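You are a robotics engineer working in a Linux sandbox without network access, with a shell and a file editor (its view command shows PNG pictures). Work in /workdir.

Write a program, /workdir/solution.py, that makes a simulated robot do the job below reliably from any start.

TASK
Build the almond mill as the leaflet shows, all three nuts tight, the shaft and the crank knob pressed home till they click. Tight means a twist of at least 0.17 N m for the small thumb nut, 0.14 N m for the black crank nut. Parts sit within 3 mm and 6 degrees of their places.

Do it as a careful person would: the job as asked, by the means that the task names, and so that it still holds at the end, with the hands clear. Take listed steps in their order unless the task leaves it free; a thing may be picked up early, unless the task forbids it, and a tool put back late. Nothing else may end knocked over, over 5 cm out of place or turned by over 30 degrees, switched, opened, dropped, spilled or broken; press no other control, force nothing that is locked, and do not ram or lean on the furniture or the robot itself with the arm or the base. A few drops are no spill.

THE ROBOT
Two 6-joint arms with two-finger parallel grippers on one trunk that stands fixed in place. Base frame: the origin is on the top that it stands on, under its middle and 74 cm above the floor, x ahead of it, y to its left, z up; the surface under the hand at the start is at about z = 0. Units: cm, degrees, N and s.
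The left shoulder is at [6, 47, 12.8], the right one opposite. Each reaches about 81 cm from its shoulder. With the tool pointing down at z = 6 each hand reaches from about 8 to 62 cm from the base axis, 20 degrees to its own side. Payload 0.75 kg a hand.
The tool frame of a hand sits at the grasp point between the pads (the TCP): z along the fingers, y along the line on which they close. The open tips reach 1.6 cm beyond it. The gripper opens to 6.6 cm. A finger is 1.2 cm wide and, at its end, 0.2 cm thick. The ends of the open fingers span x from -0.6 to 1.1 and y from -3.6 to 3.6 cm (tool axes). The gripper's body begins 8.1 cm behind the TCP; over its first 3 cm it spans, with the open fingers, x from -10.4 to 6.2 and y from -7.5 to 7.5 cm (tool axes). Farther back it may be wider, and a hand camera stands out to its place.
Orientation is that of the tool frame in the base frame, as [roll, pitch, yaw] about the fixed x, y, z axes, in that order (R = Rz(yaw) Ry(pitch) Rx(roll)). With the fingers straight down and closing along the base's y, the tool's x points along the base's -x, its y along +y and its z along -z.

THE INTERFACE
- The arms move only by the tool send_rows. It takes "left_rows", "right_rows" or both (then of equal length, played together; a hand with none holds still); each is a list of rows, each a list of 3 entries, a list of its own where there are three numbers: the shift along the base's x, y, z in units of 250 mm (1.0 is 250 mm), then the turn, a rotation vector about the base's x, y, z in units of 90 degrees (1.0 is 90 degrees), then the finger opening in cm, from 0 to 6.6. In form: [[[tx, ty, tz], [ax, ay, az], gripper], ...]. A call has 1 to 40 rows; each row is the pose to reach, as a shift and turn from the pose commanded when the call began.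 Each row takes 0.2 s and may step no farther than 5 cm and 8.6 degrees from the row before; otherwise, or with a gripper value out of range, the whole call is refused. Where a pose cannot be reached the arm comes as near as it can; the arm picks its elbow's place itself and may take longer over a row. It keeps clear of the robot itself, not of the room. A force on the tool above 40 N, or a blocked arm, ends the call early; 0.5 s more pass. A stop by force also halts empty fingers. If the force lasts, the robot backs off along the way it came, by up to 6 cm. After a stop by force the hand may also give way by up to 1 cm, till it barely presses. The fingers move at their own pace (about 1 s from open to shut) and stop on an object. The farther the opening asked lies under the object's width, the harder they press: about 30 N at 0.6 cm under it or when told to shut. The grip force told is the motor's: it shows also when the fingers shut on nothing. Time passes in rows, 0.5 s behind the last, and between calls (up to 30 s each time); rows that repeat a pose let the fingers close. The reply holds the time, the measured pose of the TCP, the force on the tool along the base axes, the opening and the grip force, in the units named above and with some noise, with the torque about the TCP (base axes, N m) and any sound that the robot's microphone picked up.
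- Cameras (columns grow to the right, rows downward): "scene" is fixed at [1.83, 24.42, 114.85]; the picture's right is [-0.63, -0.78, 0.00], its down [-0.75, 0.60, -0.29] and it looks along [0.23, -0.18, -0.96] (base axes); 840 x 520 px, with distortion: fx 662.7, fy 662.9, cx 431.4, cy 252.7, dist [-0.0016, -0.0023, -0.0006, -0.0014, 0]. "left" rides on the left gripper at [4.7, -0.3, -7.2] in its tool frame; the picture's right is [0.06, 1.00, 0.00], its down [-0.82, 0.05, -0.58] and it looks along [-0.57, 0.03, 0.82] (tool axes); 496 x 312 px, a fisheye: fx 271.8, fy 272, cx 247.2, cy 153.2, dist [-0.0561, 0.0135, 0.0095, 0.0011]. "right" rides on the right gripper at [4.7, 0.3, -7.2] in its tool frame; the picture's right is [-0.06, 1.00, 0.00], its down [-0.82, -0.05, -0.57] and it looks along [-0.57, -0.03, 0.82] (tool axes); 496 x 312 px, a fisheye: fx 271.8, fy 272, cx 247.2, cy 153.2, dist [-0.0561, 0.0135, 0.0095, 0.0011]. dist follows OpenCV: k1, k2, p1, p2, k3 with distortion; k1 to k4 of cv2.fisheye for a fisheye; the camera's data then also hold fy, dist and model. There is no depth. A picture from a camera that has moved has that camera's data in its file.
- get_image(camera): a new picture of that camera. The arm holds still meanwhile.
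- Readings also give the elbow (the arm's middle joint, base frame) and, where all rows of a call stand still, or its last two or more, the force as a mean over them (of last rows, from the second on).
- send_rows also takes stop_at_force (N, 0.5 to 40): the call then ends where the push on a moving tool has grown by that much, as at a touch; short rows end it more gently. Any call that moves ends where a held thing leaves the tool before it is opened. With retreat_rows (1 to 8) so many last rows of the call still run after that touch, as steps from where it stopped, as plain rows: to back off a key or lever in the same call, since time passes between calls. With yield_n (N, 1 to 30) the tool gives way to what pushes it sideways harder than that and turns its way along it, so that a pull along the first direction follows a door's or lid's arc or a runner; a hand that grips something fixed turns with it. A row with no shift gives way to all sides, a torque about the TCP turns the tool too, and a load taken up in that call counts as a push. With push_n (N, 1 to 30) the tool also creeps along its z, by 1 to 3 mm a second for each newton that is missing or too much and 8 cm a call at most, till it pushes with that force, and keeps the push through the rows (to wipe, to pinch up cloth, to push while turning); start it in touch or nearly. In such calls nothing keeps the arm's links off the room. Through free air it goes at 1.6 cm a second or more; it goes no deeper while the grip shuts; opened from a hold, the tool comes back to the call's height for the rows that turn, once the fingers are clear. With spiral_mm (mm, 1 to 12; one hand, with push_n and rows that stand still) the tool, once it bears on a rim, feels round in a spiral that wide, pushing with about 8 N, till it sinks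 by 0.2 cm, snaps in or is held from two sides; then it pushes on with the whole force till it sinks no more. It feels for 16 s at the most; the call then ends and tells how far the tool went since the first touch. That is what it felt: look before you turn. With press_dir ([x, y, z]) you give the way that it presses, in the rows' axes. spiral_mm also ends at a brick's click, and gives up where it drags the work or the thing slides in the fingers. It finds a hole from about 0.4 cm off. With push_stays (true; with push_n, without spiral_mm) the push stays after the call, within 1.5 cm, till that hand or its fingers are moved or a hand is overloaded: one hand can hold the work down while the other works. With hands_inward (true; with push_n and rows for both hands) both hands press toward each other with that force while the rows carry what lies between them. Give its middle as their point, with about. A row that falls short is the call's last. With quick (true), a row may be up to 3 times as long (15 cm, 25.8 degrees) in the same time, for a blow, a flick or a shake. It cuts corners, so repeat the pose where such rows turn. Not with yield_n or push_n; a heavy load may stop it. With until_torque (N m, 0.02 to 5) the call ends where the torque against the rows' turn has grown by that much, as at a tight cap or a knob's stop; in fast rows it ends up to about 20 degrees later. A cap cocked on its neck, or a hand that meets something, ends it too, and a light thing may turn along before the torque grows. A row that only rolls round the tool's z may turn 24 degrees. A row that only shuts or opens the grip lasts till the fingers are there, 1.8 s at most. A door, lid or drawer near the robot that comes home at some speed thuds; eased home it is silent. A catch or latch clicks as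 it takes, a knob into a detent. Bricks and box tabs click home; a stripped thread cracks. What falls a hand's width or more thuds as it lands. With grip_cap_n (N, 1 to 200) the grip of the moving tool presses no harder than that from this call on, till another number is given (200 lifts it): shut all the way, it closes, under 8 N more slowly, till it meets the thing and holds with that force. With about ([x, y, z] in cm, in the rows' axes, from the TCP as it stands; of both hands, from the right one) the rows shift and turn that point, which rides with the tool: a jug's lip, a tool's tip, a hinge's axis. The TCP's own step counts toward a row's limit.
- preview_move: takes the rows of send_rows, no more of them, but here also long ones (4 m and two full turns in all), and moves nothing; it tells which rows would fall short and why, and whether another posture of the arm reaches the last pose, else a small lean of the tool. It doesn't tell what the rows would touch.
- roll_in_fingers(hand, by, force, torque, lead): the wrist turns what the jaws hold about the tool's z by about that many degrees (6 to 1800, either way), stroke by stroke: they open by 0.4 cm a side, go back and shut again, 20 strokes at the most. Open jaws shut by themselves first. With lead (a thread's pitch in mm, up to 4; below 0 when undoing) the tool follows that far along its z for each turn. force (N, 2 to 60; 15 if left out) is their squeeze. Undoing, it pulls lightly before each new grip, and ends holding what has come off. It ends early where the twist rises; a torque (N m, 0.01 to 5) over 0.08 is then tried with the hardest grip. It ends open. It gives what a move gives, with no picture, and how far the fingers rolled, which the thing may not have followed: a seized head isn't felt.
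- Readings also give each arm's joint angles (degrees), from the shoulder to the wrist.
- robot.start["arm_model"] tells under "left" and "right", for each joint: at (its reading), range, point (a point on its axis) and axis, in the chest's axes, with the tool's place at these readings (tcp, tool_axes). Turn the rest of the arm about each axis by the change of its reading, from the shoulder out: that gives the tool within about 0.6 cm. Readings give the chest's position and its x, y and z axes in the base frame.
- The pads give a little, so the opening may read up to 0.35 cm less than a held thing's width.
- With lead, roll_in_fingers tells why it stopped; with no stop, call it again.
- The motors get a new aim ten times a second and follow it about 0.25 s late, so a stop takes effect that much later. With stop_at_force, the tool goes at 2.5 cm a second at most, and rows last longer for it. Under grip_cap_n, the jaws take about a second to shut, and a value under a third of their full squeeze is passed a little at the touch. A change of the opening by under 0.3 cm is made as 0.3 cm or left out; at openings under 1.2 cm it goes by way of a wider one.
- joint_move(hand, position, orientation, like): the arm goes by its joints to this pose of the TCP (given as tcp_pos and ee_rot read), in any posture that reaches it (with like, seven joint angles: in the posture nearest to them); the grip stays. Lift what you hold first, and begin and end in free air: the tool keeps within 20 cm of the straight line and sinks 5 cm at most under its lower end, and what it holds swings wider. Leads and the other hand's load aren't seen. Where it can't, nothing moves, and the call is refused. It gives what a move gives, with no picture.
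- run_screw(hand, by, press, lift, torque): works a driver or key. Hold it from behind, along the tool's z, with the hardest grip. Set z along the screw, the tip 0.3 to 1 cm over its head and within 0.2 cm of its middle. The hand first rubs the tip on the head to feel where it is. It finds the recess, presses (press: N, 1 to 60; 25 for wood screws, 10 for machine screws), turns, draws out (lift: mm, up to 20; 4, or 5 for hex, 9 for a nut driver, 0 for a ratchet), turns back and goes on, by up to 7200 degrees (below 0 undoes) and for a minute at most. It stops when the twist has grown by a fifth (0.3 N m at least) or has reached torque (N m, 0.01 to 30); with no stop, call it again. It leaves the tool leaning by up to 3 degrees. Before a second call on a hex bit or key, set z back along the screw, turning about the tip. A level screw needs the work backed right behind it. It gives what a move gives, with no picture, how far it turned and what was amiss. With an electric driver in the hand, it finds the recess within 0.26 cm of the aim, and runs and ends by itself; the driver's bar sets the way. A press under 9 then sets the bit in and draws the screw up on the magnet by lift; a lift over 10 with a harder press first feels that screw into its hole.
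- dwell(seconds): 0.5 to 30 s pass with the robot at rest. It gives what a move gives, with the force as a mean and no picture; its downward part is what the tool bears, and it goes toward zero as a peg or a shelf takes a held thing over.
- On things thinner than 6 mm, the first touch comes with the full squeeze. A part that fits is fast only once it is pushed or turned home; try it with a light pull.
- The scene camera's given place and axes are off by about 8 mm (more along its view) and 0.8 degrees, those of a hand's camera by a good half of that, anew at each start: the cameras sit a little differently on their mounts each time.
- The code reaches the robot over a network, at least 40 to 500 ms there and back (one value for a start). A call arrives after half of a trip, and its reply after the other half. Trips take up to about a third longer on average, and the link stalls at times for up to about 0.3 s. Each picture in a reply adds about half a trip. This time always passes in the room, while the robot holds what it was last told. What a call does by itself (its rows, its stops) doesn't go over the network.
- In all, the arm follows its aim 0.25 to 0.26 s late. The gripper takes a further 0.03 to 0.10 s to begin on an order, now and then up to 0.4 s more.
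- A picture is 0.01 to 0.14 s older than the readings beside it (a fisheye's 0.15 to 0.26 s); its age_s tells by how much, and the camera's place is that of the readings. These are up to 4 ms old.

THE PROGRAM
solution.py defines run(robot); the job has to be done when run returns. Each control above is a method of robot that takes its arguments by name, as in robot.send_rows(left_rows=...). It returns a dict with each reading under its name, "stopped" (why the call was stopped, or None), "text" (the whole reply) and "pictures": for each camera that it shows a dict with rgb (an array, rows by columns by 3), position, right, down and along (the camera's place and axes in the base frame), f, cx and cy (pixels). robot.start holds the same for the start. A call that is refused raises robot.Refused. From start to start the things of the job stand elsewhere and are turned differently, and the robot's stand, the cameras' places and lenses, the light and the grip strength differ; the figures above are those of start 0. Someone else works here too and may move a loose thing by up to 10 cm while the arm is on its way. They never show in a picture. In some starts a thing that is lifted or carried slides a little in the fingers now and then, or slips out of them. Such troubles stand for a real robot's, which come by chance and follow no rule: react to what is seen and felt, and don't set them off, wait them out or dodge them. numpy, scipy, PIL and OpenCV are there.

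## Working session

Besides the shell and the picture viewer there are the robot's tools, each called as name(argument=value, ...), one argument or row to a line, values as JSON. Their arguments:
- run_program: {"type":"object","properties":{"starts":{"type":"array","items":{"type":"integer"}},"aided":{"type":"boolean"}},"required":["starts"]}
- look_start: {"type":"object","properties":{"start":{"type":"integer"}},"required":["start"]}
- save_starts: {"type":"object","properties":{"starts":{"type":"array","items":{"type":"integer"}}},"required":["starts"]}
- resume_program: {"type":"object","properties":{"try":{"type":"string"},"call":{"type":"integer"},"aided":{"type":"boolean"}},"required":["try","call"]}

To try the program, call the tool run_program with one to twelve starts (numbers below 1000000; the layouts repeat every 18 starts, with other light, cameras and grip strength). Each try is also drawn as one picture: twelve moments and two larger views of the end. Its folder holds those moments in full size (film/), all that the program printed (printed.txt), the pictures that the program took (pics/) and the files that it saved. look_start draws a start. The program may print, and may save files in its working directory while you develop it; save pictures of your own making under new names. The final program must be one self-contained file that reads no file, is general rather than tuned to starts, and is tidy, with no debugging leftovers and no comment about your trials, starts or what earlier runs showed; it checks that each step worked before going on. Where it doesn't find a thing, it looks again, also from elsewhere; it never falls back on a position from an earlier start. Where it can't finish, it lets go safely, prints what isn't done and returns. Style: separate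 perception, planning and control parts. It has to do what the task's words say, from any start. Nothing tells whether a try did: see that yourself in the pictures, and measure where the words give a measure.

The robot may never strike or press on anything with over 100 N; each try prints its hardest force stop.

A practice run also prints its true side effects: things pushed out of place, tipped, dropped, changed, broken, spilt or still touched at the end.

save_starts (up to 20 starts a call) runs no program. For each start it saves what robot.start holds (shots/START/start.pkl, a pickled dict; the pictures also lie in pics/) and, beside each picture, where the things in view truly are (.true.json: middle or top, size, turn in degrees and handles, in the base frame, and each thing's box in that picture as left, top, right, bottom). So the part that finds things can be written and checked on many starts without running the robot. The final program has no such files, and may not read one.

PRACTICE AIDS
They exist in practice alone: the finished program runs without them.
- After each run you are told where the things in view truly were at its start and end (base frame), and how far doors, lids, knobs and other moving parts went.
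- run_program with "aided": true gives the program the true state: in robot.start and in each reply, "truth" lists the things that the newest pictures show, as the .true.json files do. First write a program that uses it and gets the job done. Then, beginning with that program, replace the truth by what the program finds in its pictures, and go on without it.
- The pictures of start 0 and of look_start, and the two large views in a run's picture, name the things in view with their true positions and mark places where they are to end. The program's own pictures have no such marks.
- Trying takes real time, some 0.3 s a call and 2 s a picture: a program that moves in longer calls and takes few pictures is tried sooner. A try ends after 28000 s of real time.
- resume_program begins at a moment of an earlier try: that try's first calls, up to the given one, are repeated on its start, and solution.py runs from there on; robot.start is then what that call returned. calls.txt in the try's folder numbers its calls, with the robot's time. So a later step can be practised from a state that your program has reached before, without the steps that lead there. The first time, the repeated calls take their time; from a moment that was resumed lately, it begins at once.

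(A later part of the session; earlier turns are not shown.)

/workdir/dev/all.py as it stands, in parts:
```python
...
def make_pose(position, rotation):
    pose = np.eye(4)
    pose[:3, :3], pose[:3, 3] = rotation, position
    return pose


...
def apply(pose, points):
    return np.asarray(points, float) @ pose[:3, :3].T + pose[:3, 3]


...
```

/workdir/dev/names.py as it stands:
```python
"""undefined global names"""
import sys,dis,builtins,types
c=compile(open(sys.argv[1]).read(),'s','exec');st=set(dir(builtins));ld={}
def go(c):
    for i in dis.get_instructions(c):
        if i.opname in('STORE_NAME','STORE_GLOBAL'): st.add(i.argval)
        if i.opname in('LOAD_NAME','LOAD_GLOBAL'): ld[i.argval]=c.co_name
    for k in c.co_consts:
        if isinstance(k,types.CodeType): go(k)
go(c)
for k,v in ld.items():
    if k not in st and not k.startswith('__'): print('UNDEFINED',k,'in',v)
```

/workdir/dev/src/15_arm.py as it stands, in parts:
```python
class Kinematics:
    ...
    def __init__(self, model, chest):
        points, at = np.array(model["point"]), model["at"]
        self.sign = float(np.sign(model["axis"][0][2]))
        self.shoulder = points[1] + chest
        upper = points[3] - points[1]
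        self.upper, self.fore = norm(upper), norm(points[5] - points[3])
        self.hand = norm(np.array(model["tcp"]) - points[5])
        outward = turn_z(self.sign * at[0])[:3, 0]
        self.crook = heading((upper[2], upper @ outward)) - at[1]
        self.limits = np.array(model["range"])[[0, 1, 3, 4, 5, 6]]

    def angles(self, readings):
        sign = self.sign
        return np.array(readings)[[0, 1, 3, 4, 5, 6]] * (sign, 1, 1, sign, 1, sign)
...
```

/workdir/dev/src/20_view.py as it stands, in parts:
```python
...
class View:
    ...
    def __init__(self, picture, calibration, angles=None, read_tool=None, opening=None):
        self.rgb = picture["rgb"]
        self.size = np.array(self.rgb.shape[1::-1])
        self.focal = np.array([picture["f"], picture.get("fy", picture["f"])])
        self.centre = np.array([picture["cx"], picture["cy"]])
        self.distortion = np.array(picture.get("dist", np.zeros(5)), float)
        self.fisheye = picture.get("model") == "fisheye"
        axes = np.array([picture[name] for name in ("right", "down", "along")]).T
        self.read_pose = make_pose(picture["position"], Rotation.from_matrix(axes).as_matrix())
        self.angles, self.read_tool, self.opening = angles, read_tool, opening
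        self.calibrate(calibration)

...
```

```bash
cd /workdir/dev; python3 - <<'EOF'
import re
p='src/20_view.py';s=open(p).read()
s=s.replace('''        self.read_pose = make_pose(picture["position"], Rotation.from_matrix(axes).as_matrix())
''','''        place = picture["position"]
        if read_tool is not None:
            place = apply(read_tool, calibration.kinematics.camera)
        self.read_pose = make_pose(place, Rotation.from_matrix(axes).as_matrix())
''');open(p,'w').write(s)
p='src/15_arm.py';s=open(p).read()
s=s.replace('''[[0, 1, 3, 4, 5, 6]]

    def angles''','''[[0, 1, 3, 4, 5, 6]]
        self.camera = np.array([4.75, 0.3 * self.sign, -7.15])

    def angles''');open(p,'w').write(s)
EOF
python3 cal2.py
```

```text
18 2519 perview [551 299 239   0  48 551 581  15 319 227 585 269   0 691 283 380]
  off   cost 1621 med 0.196 L [ 0.83  0.   -0.27 -1.36  0.76  1.66] R [ 0.56 -0.01 -0.03 -1.26 -0.93  1.86]
  comp  cost 1564 med 0.179 L [ 0.    0.04 -0.28 -0.42 -0.45  0.01] R [ 0.   -0.12 -0.13 -0.3  -0.32 -0.  ]
  back  cost 1586 med 0.188 L [ 0.    0.    0.   -0.06 -0.03  0.17] R [ 0.    0.    0.   -0.01 -0.04 -0.15]
  dir   cost 1489 med 0.155 L [ 0.02  0.02 -0.01  0.03 -0.01  0.1 ] R [ 0.02  0.01  0.05 -0.01  0.01 -0.03]
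  gain  cost 1496 med 0.161 L [-0.26  0.03 -0.13  0.05 -0.06  0.1 ] R [-0.01 -0.24  0.06  0.06 -0.25 -0.01]
19 3327 perview [693 336 391   0 192 720 745  39 383 265 675 389  16 792 310 563  16 129]
  off   cost 2174 med 0.202 L [1.05 0.42 0.04 0.58 0.77 0.27] R [ 0.62  0.39 -0.51  1.58 -2.98 -2.5 ]
  comp  cost 2159 med 0.196 L [ 0.   -0.03 -0.08 -0.31  0.03  0.02] R [ 0.    0.02 -0.21  0.08  0.39  0.02]
  back  cost 2134 med 0.190 L [ 0.    0.    0.   -0.05  0.04  0.34] R [0.   0.   0.   0.   0.02 0.32]
  dir   cost 2028 med 0.165 L [ 0.04  0.05  0.01  0.05 -0.01  0.06] R [ 0.04 -0.03 -0.03 -0.03 -0.01  0.  ]
  gain  cost 2102 med 0.181 L [-0.26 -0.3  -0.21  0.1  -0.17  0.05] R [-0.01  0.08 -0.1  -0.12 -0.4  -0.03]
23 2406 perview [483 304 417   0 167 540 397 174 349 240 560 199   0 520 135 297  15  15]
  off   cost 2023 med 0.197 L [ 0.87  0.16 -0.03 -2.25 -0.34  3.6 ] R [ 0.82  0.54 -0.2  -2.53 -0.25  1.07]
  comp  cost 1997 med 0.191 L [ 0.   -0.07 -0.23 -0.03 -0.11  0.  ] R [ 0.   -0.02 -0.2   0.07  0.03 -0.  ]
  back  cost 2019 med 0.199 L [ 0.    0.    0.   -0.02 -0.    0.1 ] R [ 0.    0.    0.    0.01  0.   -0.09]
  dir   cost 1947 med 0.172 L [-0.03  0.04  0.02  0.07  0.02  0.05] R [-0.02  0.05  0.05 -0.02  0.01 -0.06]
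  gain  cost 1939 med 0.170 L [-0.17  0.    0.01 -0.08  0.01  0.08] R [-0.01 -0.18 -0.   -0.06 -0.5  -0.05]
24 2099 perview [439 211 281   0 159 576 438   0 306 138 382 124  18 541 209 326  34  16]
  off   cost 1776 med 0.211 L [ 0.81  0.15 -0.03 -2.49 -0.65  0.81] R [-2.51 -0.08 -0.2   5.87  1.53 -1.24]
  comp  cost 1729 med 0.189 L [ 0.   -0.05 -0.19 -0.67 -0.2  -0.01] R [ 0.   -0.03 -0.25 -0.18  0.03  0.  ]
  back  cost 1748 med 0.196 L [ 0.    0.    0.   -0.07 -0.03 -0.1 ] R [ 0.    0.    0.   -0.02 -0.02 -0.09]
  dir   cost 1701 med 0.180 L [ 0.12 -0.01 -0.04 -0.03 -0.01  0.07] R [ 0.   -0.15 -0.04 -0.02  0.02  0.08]
  gain  cost 1720 med 0.182 L [-0.16 -0.21 -0.12  0.14 -0.02  0.05] R [-0.02 -0.22 -0.1   0.07 -0.04 -0.  ]
25 3354 perview [588  60 488   0 371 597 840  14 369 292 789 408   0 835 440 563   0  54]
  off   cost 1807 med 0.185 L [-1.97  0.06 -0.16  4.93 -0.43 -2.8 ] R [ 0.7  -0.23  0.48 -2.12 -0.41 -0.38]
  comp  cost 1713 med 0.173 L [ 0.    0.07 -0.08 -0.   -0.3  -0.02] R [ 0.   -0.19 -0.14  0.03 -0.7  -0.  ]
  back  cost 1748 med 0.180 L [ 0.    0.    0.   -0.01 -0.05 -0.19] R [ 0.    0.    0.    0.02 -0.05 -0.5 ]
  dir   cost 1665 med 0.164 L [-0.03 -0.08 -0.03 -0.01 -0.02  0.06] R [ 0.01  0.09  0.06  0.04 -0.02 -0.12]
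  gain  cost 1659 med 0.164 L [ 0.06  0.4   0.16 -0.14  0.14  0.07] R [ 0.05 -0.05  0.24  0.    0.21  0.  ]
27 2179 perview [520  80 328   0 205 342 652   0 103  16 536 237   0 595 233 458   0  53]
  off   cost 1354 med 0.227 L [-0.74  0.35 -0.33  3.06  3.04  1.37] R [ 0.73 -0.02  0.32 -0.76  0.4  -3.76]
  comp  cost 1324 med 0.221 L [ 0.    0.06 -0.24 -0.13 -0.12 -0.03] R [ 0.   -0.06  0.14 -0.44 -0.33  0.01]
  back  cost 1325 med 0.221 L [ 0.    0.    0.   -0.02 -0.05 -0.5 ] R [ 0.    0.    0.   -0.03 -0.03  0.04]
  dir   cost 1205 med 0.176 L [-0.08 -0.06 -0.04  0.07 -0.04  0.08] R [ 0.04  0.07  0.    0.03  0.   -0.06]
  gain  cost 1224 med 0.188 L [-0.07  0.33  0.12 -0.    0.03  0.13] R [ 0.07  0.11  0.14  0.08 -0.03  0.  ]
```

```bash
cd /workdir/dev; ls -la . src; cat mk.sh
```

```text
.:
total 884
drwxr-xr-x 3 agent agent   4096 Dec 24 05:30 .
drwxr-xr-x 8 agent agent   4096 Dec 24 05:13 ..
-rw-r--r-- 1 agent agent  50776 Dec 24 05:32 all.py
-rw-r--r-- 1 agent agent 109471 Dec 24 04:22 ba005.pkl
-rw-r--r-- 1 agent agent    453 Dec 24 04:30 cal0.pkl
-rw-r--r-- 1 agent agent   1264 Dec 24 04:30 cal0.py
-rw-r--r-- 1 agent agent   1920 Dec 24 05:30 cal2.py
-rw-r--r-- 1 agent agent   1546 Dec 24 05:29 caltest.py
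-rw-r--r-- 1 agent agent    837 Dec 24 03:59 cam.py
-rw-r--r-- 1 agent agent    450 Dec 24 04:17 crop.py
-rw-r--r-- 1 agent agent   5440 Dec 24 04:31 dims.py
-rw-r--r-- 1 agent agent   1630 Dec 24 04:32 dims2.py
-rw-r--r-- 1 agent agent    717 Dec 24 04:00 e1.py
-rw-r--r-- 1 agent agent   1427 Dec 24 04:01 e2.py
-rw-r--r-- 1 agent agent   2150 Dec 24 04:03 e3.py
-rw-r--r-- 1 agent agent   1228 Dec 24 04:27 e4.py
-rw-r--r-- 1 agent agent   1115 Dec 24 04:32 fing.py
-rw-r--r-- 1 agent agent   2820 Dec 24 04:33 fing2.py
-rw-r--r-- 1 agent agent   1820 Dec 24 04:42 harness.py
-rw-r--r-- 1 agent agent   3402 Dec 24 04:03 lib0.py
-rw-r--r-- 1 agent agent   3269 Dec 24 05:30 load.py
-rwxr-xr-x 1 agent agent    103 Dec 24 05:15 mk.sh
-rw-r--r-- 1 agent agent    994 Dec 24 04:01 mont.py
-rw-r--r-- 1 agent agent    504 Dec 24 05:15 names.py
-rw-r--r-- 1 agent agent   1247 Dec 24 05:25 s1.txt
-rw-r--r-- 1 agent agent   1241 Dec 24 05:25 s2.txt
-rw-r--r-- 1 agent agent   1817 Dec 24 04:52 servo2.py
-rw-r--r-- 1 agent agent    463 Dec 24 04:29 servofit.py
-rw-r--r-- 1 agent agent   2005 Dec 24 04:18 sfm1.py
-rw-r--r-- 1 agent agent   2763 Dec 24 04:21 sfm2.py
-rw-r--r-- 1 agent agent   2886 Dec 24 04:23 sfm3.py
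drwxr-xr-x 2 agent agent   4096 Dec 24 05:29 src
-rw-r--r-- 1 agent agent   3732 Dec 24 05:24 survey_opt.py
-rw-r--r-- 1 agent agent    723 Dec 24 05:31 t.py
-rw-r--r-- 1 agent agent 566801 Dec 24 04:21 tracks005.pkl
-rw-r--r-- 1 agent agent   2846 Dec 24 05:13 x0.py
-rw-r--r-- 1 agent agent    681 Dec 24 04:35 x1.py
-rw-r--r-- 1 agent agent   5117 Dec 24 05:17 x2.py
-rw-r--r-- 1 agent agent    434 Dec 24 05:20 x3.py
-rw-r--r-- 1 agent agent   1201 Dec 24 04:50 x4.py
-rw-r--r-- 1 agent agent   1085 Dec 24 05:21 x5.py
-rw-r--r-- 1 agent agent   1144 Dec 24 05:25 x6.py

src:
total 72
drwxr-xr-x 2 agent agent  4096 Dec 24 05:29 .
drwxr-xr-x 3 agent agent  4096 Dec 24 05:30 ..
-rw-r--r-- 1 agent agent  2971 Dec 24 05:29 00_geometry.py
-rw-r--r-- 1 agent agent  7524 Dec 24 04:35 10_solids.py
-rw-r--r-- 1 agent agent  3897 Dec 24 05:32 15_arm.py
-rw-r--r-- 1 agent agent  5305 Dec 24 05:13 17_parts.py
-rw-r--r-- 1 agent agent 13014 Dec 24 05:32 20_view.py
-rw-r--r-- 1 agent agent  4658 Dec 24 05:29 22_calibrate.py
-rw-r--r-- 1 agent agent  5773 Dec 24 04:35 30_plan.py
-rw-r--r-- 1 agent agent  7634 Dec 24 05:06 40_control.py
#!/bin/bash
cd /workdir/dev; cat src/*.py "$@" > ../solution.py; python3 names.py ../solution.py; date
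```

```bash
cd /workdir/dev; cat src/00_geometry.py src/10_solids.py src/15_arm.py
```

```text
"""Builds the almond mill of the leaflet with two soft arms and their hand cameras.

The file has five parts: geometry and models, perception, planning, control, and the job.
Lengths are in cm, angles in degrees, and poses are 4 x 4 matrices in the robot's base frame.
"""
import itertools
from dataclasses import dataclass, field
from functools import cached_property

import cv2
import numpy as np
from scipy.ndimage import map_coordinates
from scipy.optimize import least_squares, linear_sum_assignment
from scipy.spatial import ConvexHull
from scipy.spatial.transform import Rotation

# ======================================================================================
# GEOMETRY AND MODELS
# ======================================================================================

HANDS = ("left", "right")
UP = np.array([0.0, 0.0, 1.0])
DOWN = np.diag([-1.0, 1.0, -1.0, 1.0])


def shift(x=0.0, y=0.0, z=0.0):
    pose = np.eye(4)
    pose[:3, 3] = x, y, z
    return pose


def _turn(angle, i, j):
    pose = np.eye(4)
    c, s = np.cos(np.radians(angle)), np.sin(np.radians(angle))
    pose[i, i], pose[i, j], pose[j, i], pose[j, j] = c, -s, s, c
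    return pose


def turn_x(angle):
    return _turn(angle, 1, 2)


def turn_y(angle):
    return _turn(angle, 2, 0)


def turn_z(angle):
    return _turn(angle, 0, 1)


def make_pose(position, rotation):
    pose = np.eye(4)
    pose[:3, :3], pose[:3, 3] = rotation, position
    return pose


def inverse(pose):
    return make_pose(-pose[:3, :3].T @ pose[:3, 3], pose[:3, :3].T)


def apply(pose, points):
    return np.asarray(points, float) @ pose[:3, :3].T + pose[:3, 3]


def twist(six):
    """The pose made of a shift and a rotation vector."""
    return make_pose(six[:3], cv2.Rodrigues(np.radians(np.asarray(six[3:], float)))[0])


def rotation_between(start, end):
    return Rotation.from_matrix(end[:3, :3] @ start[:3, :3].T).as_rotvec(degrees=True)


def blend(start, end, share):
    turned = twist([0, 0, 0, *(rotation_between(start, end) * share)]) @ start
    return make_pose(start[:3, 3] + share * (end[:3, 3] - start[:3, 3]), turned[:3, :3])


def raised(pose, height):
    return shift(z=height) @ pose


def heading(vector):
    return float(np.degrees(np.arctan2(vector[1], vector[0])))


def yaw_of(pose):
    return heading(pose[:3, 0])


def tilt_of(pose):
    return float(np.degrees(np.arccos(np.clip(pose[2, 2], -1, 1))))


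def upright(position, yaw=0.0):
    return shift(*position) @ turn_z(yaw)


def wrap(angle, period=360.0):
    return (angle + period / 2) % period - period / 2


def norm(vectors):
    return np.linalg.norm(vectors, axis=-1)


def unit(vectors):
    return vectors / np.maximum(norm(vectors), 1e-9)[..., None]


def flat_distance(a, b):
    return float(norm(a[:2, 3] - b[:2, 3]))


def circle(radius, count, z=0.0):
    angles = np.arange(count) * 2 * np.pi / count
    return np.c_[radius * np.cos(angles), radius * np.sin(angles), np.full(count, z)]


class Prism:
    """A polygon drawn up from one height to another, with round holes (x, y, radius)."""

    def __init__(self, corners, bottom, top, holes=()):
        self.corners = np.array(corners, float)
        self.bottom, self.top, self.holes = bottom, top, holes
        self.sides = np.roll(self.corners, -1, 0) - self.corners

    def edges(self, eye, spacing):
        """Points along the edges, and the edges' directions there."""
        lines, rings = [], []
        for corner, side in zip(self.corners, self.sides):
            lines.append(((*corner, self.bottom), (*corner, self.top)))
            lines += [((*corner, z), (*(corner + side), z)) for z in (self.bottom, self.top)]
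        for x, y, radius in self.holes:
            rings += [((x, y, z), radius) for z in (self.bottom, self.top)]
        return _sample_edges(lines, rings, spacing)

    def crossings(self, origins, rays):
        """Distances at which the rays meet each face; NaN where they miss it."""
        offset = self.corners[None] - origins[:, None, :2]
        across = rays[:, 0:1] * self.sides[:, 1] - rays[:, 1:2] * self.sides[:, 0] + 1e-12
        far = (offset[..., 0] * self.sides[:, 1] - offset[..., 1] * self.sides[:, 0]) / across
        along = (offset[..., 0] * rays[:, 1:2] - offset[..., 1] * rays[:, 0:1]) / across
        z = origins[:, 2:] + far * rays[:, 2:]
        hit = (along >= 0) & (along <= 1) & (z >= self.bottom) & (z <= self.top)
        found = [np.where(hit, far, np.nan)]
        for level in (self.bottom, self.top):
            far = (level - origins[:, 2:]) / (rays[:, 2:] + 1e-12)
            inside = self._covers(origins[:, :2] + far * rays[:, :2])
            found.append(np.where(inside[:, None], far, np.nan))
        return np.hstack(found)

    def _covers(self, points):
        offset = points[:, None] - self.corners[None]
        share = offset[..., 1] / (self.sides[:, 1] + 1e-12)
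        crossed = (share >= 0) & (share < 1) & (offset[..., 0] < share * self.sides[:, 0])
        inside = crossed.sum(1) % 2 == 1
        for x, y, radius in self.holes:
            inside &= norm(points - (x, y)) > radius
        return inside

    def hull(self):
        return np.array([(*c, z) for c in self.corners for z in (self.bottom, self.top)])

    def excess(self, points):
        """How far the points lie outside the bounding box, along each of its axes."""
        hull = self.hull()
        return np.maximum(hull.min(0) - points, points - hull.max(0))


class Lathe:
    """A closed profile of (radius, height) points, turned about an upright axis."""

    def __init__(self, profile, x=0.0, y=0.0):
        self.profile = np.array(profile, float)
        self.centre = np.array([x, y, 0.0])
        self.steps = np.roll(self.profile, -1, 0) - self.profile

    def edges(self, eye, spacing):
        """Points along the rims and along the outline seen from the eye, with directions."""
        eye = eye - self.centre
        lines = []
        for (r, z), (dr, dz) in zip(self.profile, self.steps):
            if abs(dz) < 0.1 or r + dr / 2 < 0.01:
                continue
            cosine = (r + dr / dz * (eye[2] - z)) / max(norm(eye[:2]), 1e-6)
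            for side in (-1, 1) if abs(cosine) < 1 else ():
                angle = np.arctan2(eye[1], eye[0]) + side * np.arccos(cosine)
                out = np.array([np.cos(angle), np.sin(angle), 0.0])
                start = self.centre + out * r + UP * z
                lines.append((start, start + out * dr + UP * dz))
        rings = [(self.centre + UP * z, r) for r, z in self.profile if r > 0]
        return _sample_edges(lines, rings, spacing)

    def crossings(self, origins, rays):
        """Distances at which the rays meet each face; NaN where they miss it."""
        origins = origins - self.centre
        found = []
        for (r, z), (dr, dz) in zip(self.profile, self.steps):
            if r + dr / 2 < 0.01:
                continue
            if abs(dz) < 1e-6:
                far = (z - origins[:, 2]) / (rays[:, 2] + 1e-12)
                share = (norm(origins[:, :2] + far[:, None] * rays[:, :2]) - r) / dr
                found.append(np.where((share >= 0) & (share <= 1), far, np.nan))
                continue
            radius, growth = r + dr / dz * (origins[:, 2] - z), dr / dz * rays[:, 2]
            a = (rays[:, :2] ** 2).sum(1) - growth ** 2 + 1e-12
            b = (rays[:, :2] * origins[:, :2]).sum(1) - radius * growth
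            square = b * b - a * ((origins[:, :2] ** 2).sum(1) - radius ** 2)
            for sign in (-1, 1):
                far = (sign * np.sqrt(np.abs(square)) - b) / a
                share = (origins[:, 2] + far * rays[:, 2] - z) / dz
                found.append(np.where((square > 0) & (share >= 0) & (share <= 1), far, np.nan))
        return np.array(found).T

    def hull(self):
        return np.vstack([circle(r, 12, z) for r, z in self.profile]) + self.centre

    def excess(self, points):
        """How far the points lie outside the bounding cylinder, across and along it."""
        (radius, top), bottom = self.profile.max(0), self.profile[:, 1].min()
        return np.c_[norm(points[:, :2] - self.centre[:2]) - radius,
                     np.maximum(bottom - points[:, 2], points[:, 2] - top)]


def _sample_edges(lines, rings, spacing):
    points, directions = [], []
    for start, end in np.array(lines, float).reshape(-1, 2, 3):
        count = max(1, int(norm(end - start) / spacing))
        points.append(start + (end - start) * ((np.arange(count) + 0.5) / count)[:, None])
        directions.append(np.tile(unit(end - start), (count, 1)))
    for centre, radius in rings:
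        out = circle(1.0, max(8, int(2 * np.pi * radius / spacing)))
        points.append(centre + out * radius)
        directions.append(np.c_[-out[:, 1], out[:, 0], out[:, 2]])
    return np.vstack(points), np.vstack(directions)


def block(x0, x1, y0, y1, bottom, top, holes=()):
    return Prism([(x0, y0), (x1, y0), (x1, y1), (x0, y1)], bottom, top, holes)


class Shape:
    """Solids that make up one part; its origin is in the middle of its foot."""

    def __init__(self, *solids):
        self.solids = solids
        self.hull = np.vstack([solid.hull() for solid in solids])
        self.low, self.high = self.hull.min(0), self.hull.max(0)
        self.middle = (self.low + self.high) / 2
        self.radius = float(norm(self.hull[:, :2]).max())
        self.height = float(self.high[2])

    def edges(self, eye, spacing):
        points, directions = zip(*(solid.edges(eye, spacing) for solid in self.solids))
        return np.vstack(points), np.vstack(directions)

    def hides(self, points, eye):
        """Which of the points the shape keeps from the eye's sight."""
        rays, reach = unit(eye - points), norm(eye - points)
        hidden = np.zeros(len(points), bool)
        near = norm(np.cross(self.middle - points, rays)) < norm(self.high - self.middle)
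        for solid in self.solids:
            test = np.flatnonzero(near & ~hidden)
            if len(test):
                far = solid.crossings(points[test], rays[test])
                hidden[test] = ((far > 0.06) & (far < reach[test, None])).any(1)
        return hidden

    def clearance(self, points):
        """Each point's distance from the shape's rough bounds; below zero inside them."""
        excesses = (solid.excess(points) for solid in self.solids)
        return np.min([norm(np.maximum(e, 0)) + np.minimum(e.max(1), 0) for e in excesses], 0)


class Kinematics:
    """One arm's geometry. Its six angles: waist, shoulder, elbow, roll, pitch and twist."""

    def __init__(self, model, chest):
        points, at = np.array(model["point"]), model["at"]
        self.sign = float(np.sign(model["axis"][0][2]))
        self.shoulder = points[1] + chest
        upper = points[3] - points[1]
        self.upper, self.fore = norm(upper), norm(points[5] - points[3])
        self.hand = norm(np.array(model["tcp"]) - points[5])
        outward = turn_z(self.sign * at[0])[:3, 0]
        self.crook = heading((upper[2], upper @ outward)) - at[1]
        self.limits = np.array(model["range"])[[0, 1, 3, 4, 5, 6]]
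        self.camera = np.array([4.75, 0.3 * self.sign, -7.15])

    def angles(self, readings):
        sign = self.sign
        return np.array(readings)[[0, 1, 3, 4, 5, 6]] * (sign, 1, 1, sign, 1, sign)

    def elbow(self, angles):
        lean = turn_z(angles[0]) @ turn_y(angles[1] + self.crook)
        return self.shoulder + lean[:3, 2] * self.upper

    def forward(self, angles):
        forearm = turn_z(angles[0]) @ turn_y(angles[1] + angles[2]) @ shift(z=self.fore)
        wrist = turn_z(angles[3]) @ turn_y(angles[4]) @ turn_z(angles[5])
        return shift(*self.elbow(angles)) @ forearm @ wrist @ shift(z=self.hand)

    def solve(self, pose):
        """The angles for a tool pose, elbow up and wrist bent down; None out of reach."""
        wrist = pose[:3, 3] - pose[:3, 2] * self.hand - self.shoulder
        span, a, b = norm(wrist), self.upper, self.fore
        if not 5 < span < a + b:
            return None
        waist, lean = heading(wrist), heading((wrist[2], norm(wrist[:2])))
        upper = lean - np.degrees(np.arccos((a * a + span * span - b * b) / (2 * a * span)))
        fore = lean + np.degrees(np.arccos((b * b + span * span - a * a) / (2 * b * span)))
        rest = (turn_z(waist) @ turn_y(fore))[:3, :3].T @ pose[:3, :3]
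        return np.array([waist, upper - self.crook, fore - upper + self.crook,
                         heading(rest[:, 2]), tilt_of(rest), heading((-rest[2, 0], rest[2, 1]))])


# One finger in the tool's axes, with y counted outward from its pad: its blade, its root,
# and the three edges that its own camera sees against the background.
FINGER_BLADE = [(-0.2, 0, 1.6), (0.92, 0, 1.6), (-0.2, 0.17, 1.6), (0.92, 0.17, 1.6),
                (-2.25, 0.6, -4.2), (-2.25, 2.6, -4.2), (2.3, 0.65, -4.2), (2.1, 2.6, -4.2),
                (1.75, 2.05, -2.5)]
FINGER_ROOT = [(x, y, z) for y in (0.65, 2.62)
               for x, z in ((2.2, -3.9), (2.7, -4.45), (2.8, -5.2), (2.3, -7.0), (-2.1, -7.0),
                            (-2.5, -5.0), (-2.25, -4.0))]
FINGER_EDGES = [((1.71, 2.01, -2.5), (0.89, 0.17, 1.6)), ((0.89, 0.01, 1.6), (-0.06, 0, 1.6)),
                ((-0.06, 0, 1.6), (-2.21, 0.6, -4.2))]
FINGER_HULLS = [ConvexHull(points).equations for points in (FINGER_BLADE, FINGER_ROOT)]
PAD = np.array([0.3, 0.0, 1.0])
WIDEST = 6.6

# The hand behind the fingers as boxes (x, y and z ranges): rail, motor, and the two cameras.
HAND_BOXES = [((-2.6, 2.3), (-7.5, 7.5), (-11.3, -8.1)), ((-3.4, 2.0), (-2.2, 2.2), (-21, -12)),
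              ((2.8, 6.2), (-1.2, 1.2), (-9.0, -6.9)), ((-10.6, -3.4), (-2.3, 2.3), (-13, -9.6))]


def _grid(box, step):
    axes = [np.linspace(low, high, int(np.ceil((high - low) / step)) + 1) for low, high in box]
    return np.array(list(itertools.product(*axes)))


HAND_POINTS = np.vstack([_grid(box, 1.8) for box in HAND_BOXES])
FINGER_POINTS = np.vstack([np.linspace(FINGER_BLADE[tip], FINGER_BLADE[root], 6)
                           for tip, root in ((0, 4), (1, 6), (2, 5), (3, 7))] + [FINGER_ROOT])


def both_fingers(points, opening):
    """Points of one finger as those of both, in the tool's axes."""
    points = np.array(points, float) + (0, opening / 2, 0)
    return np.concatenate([points, points * (1, -1, 1)])
```

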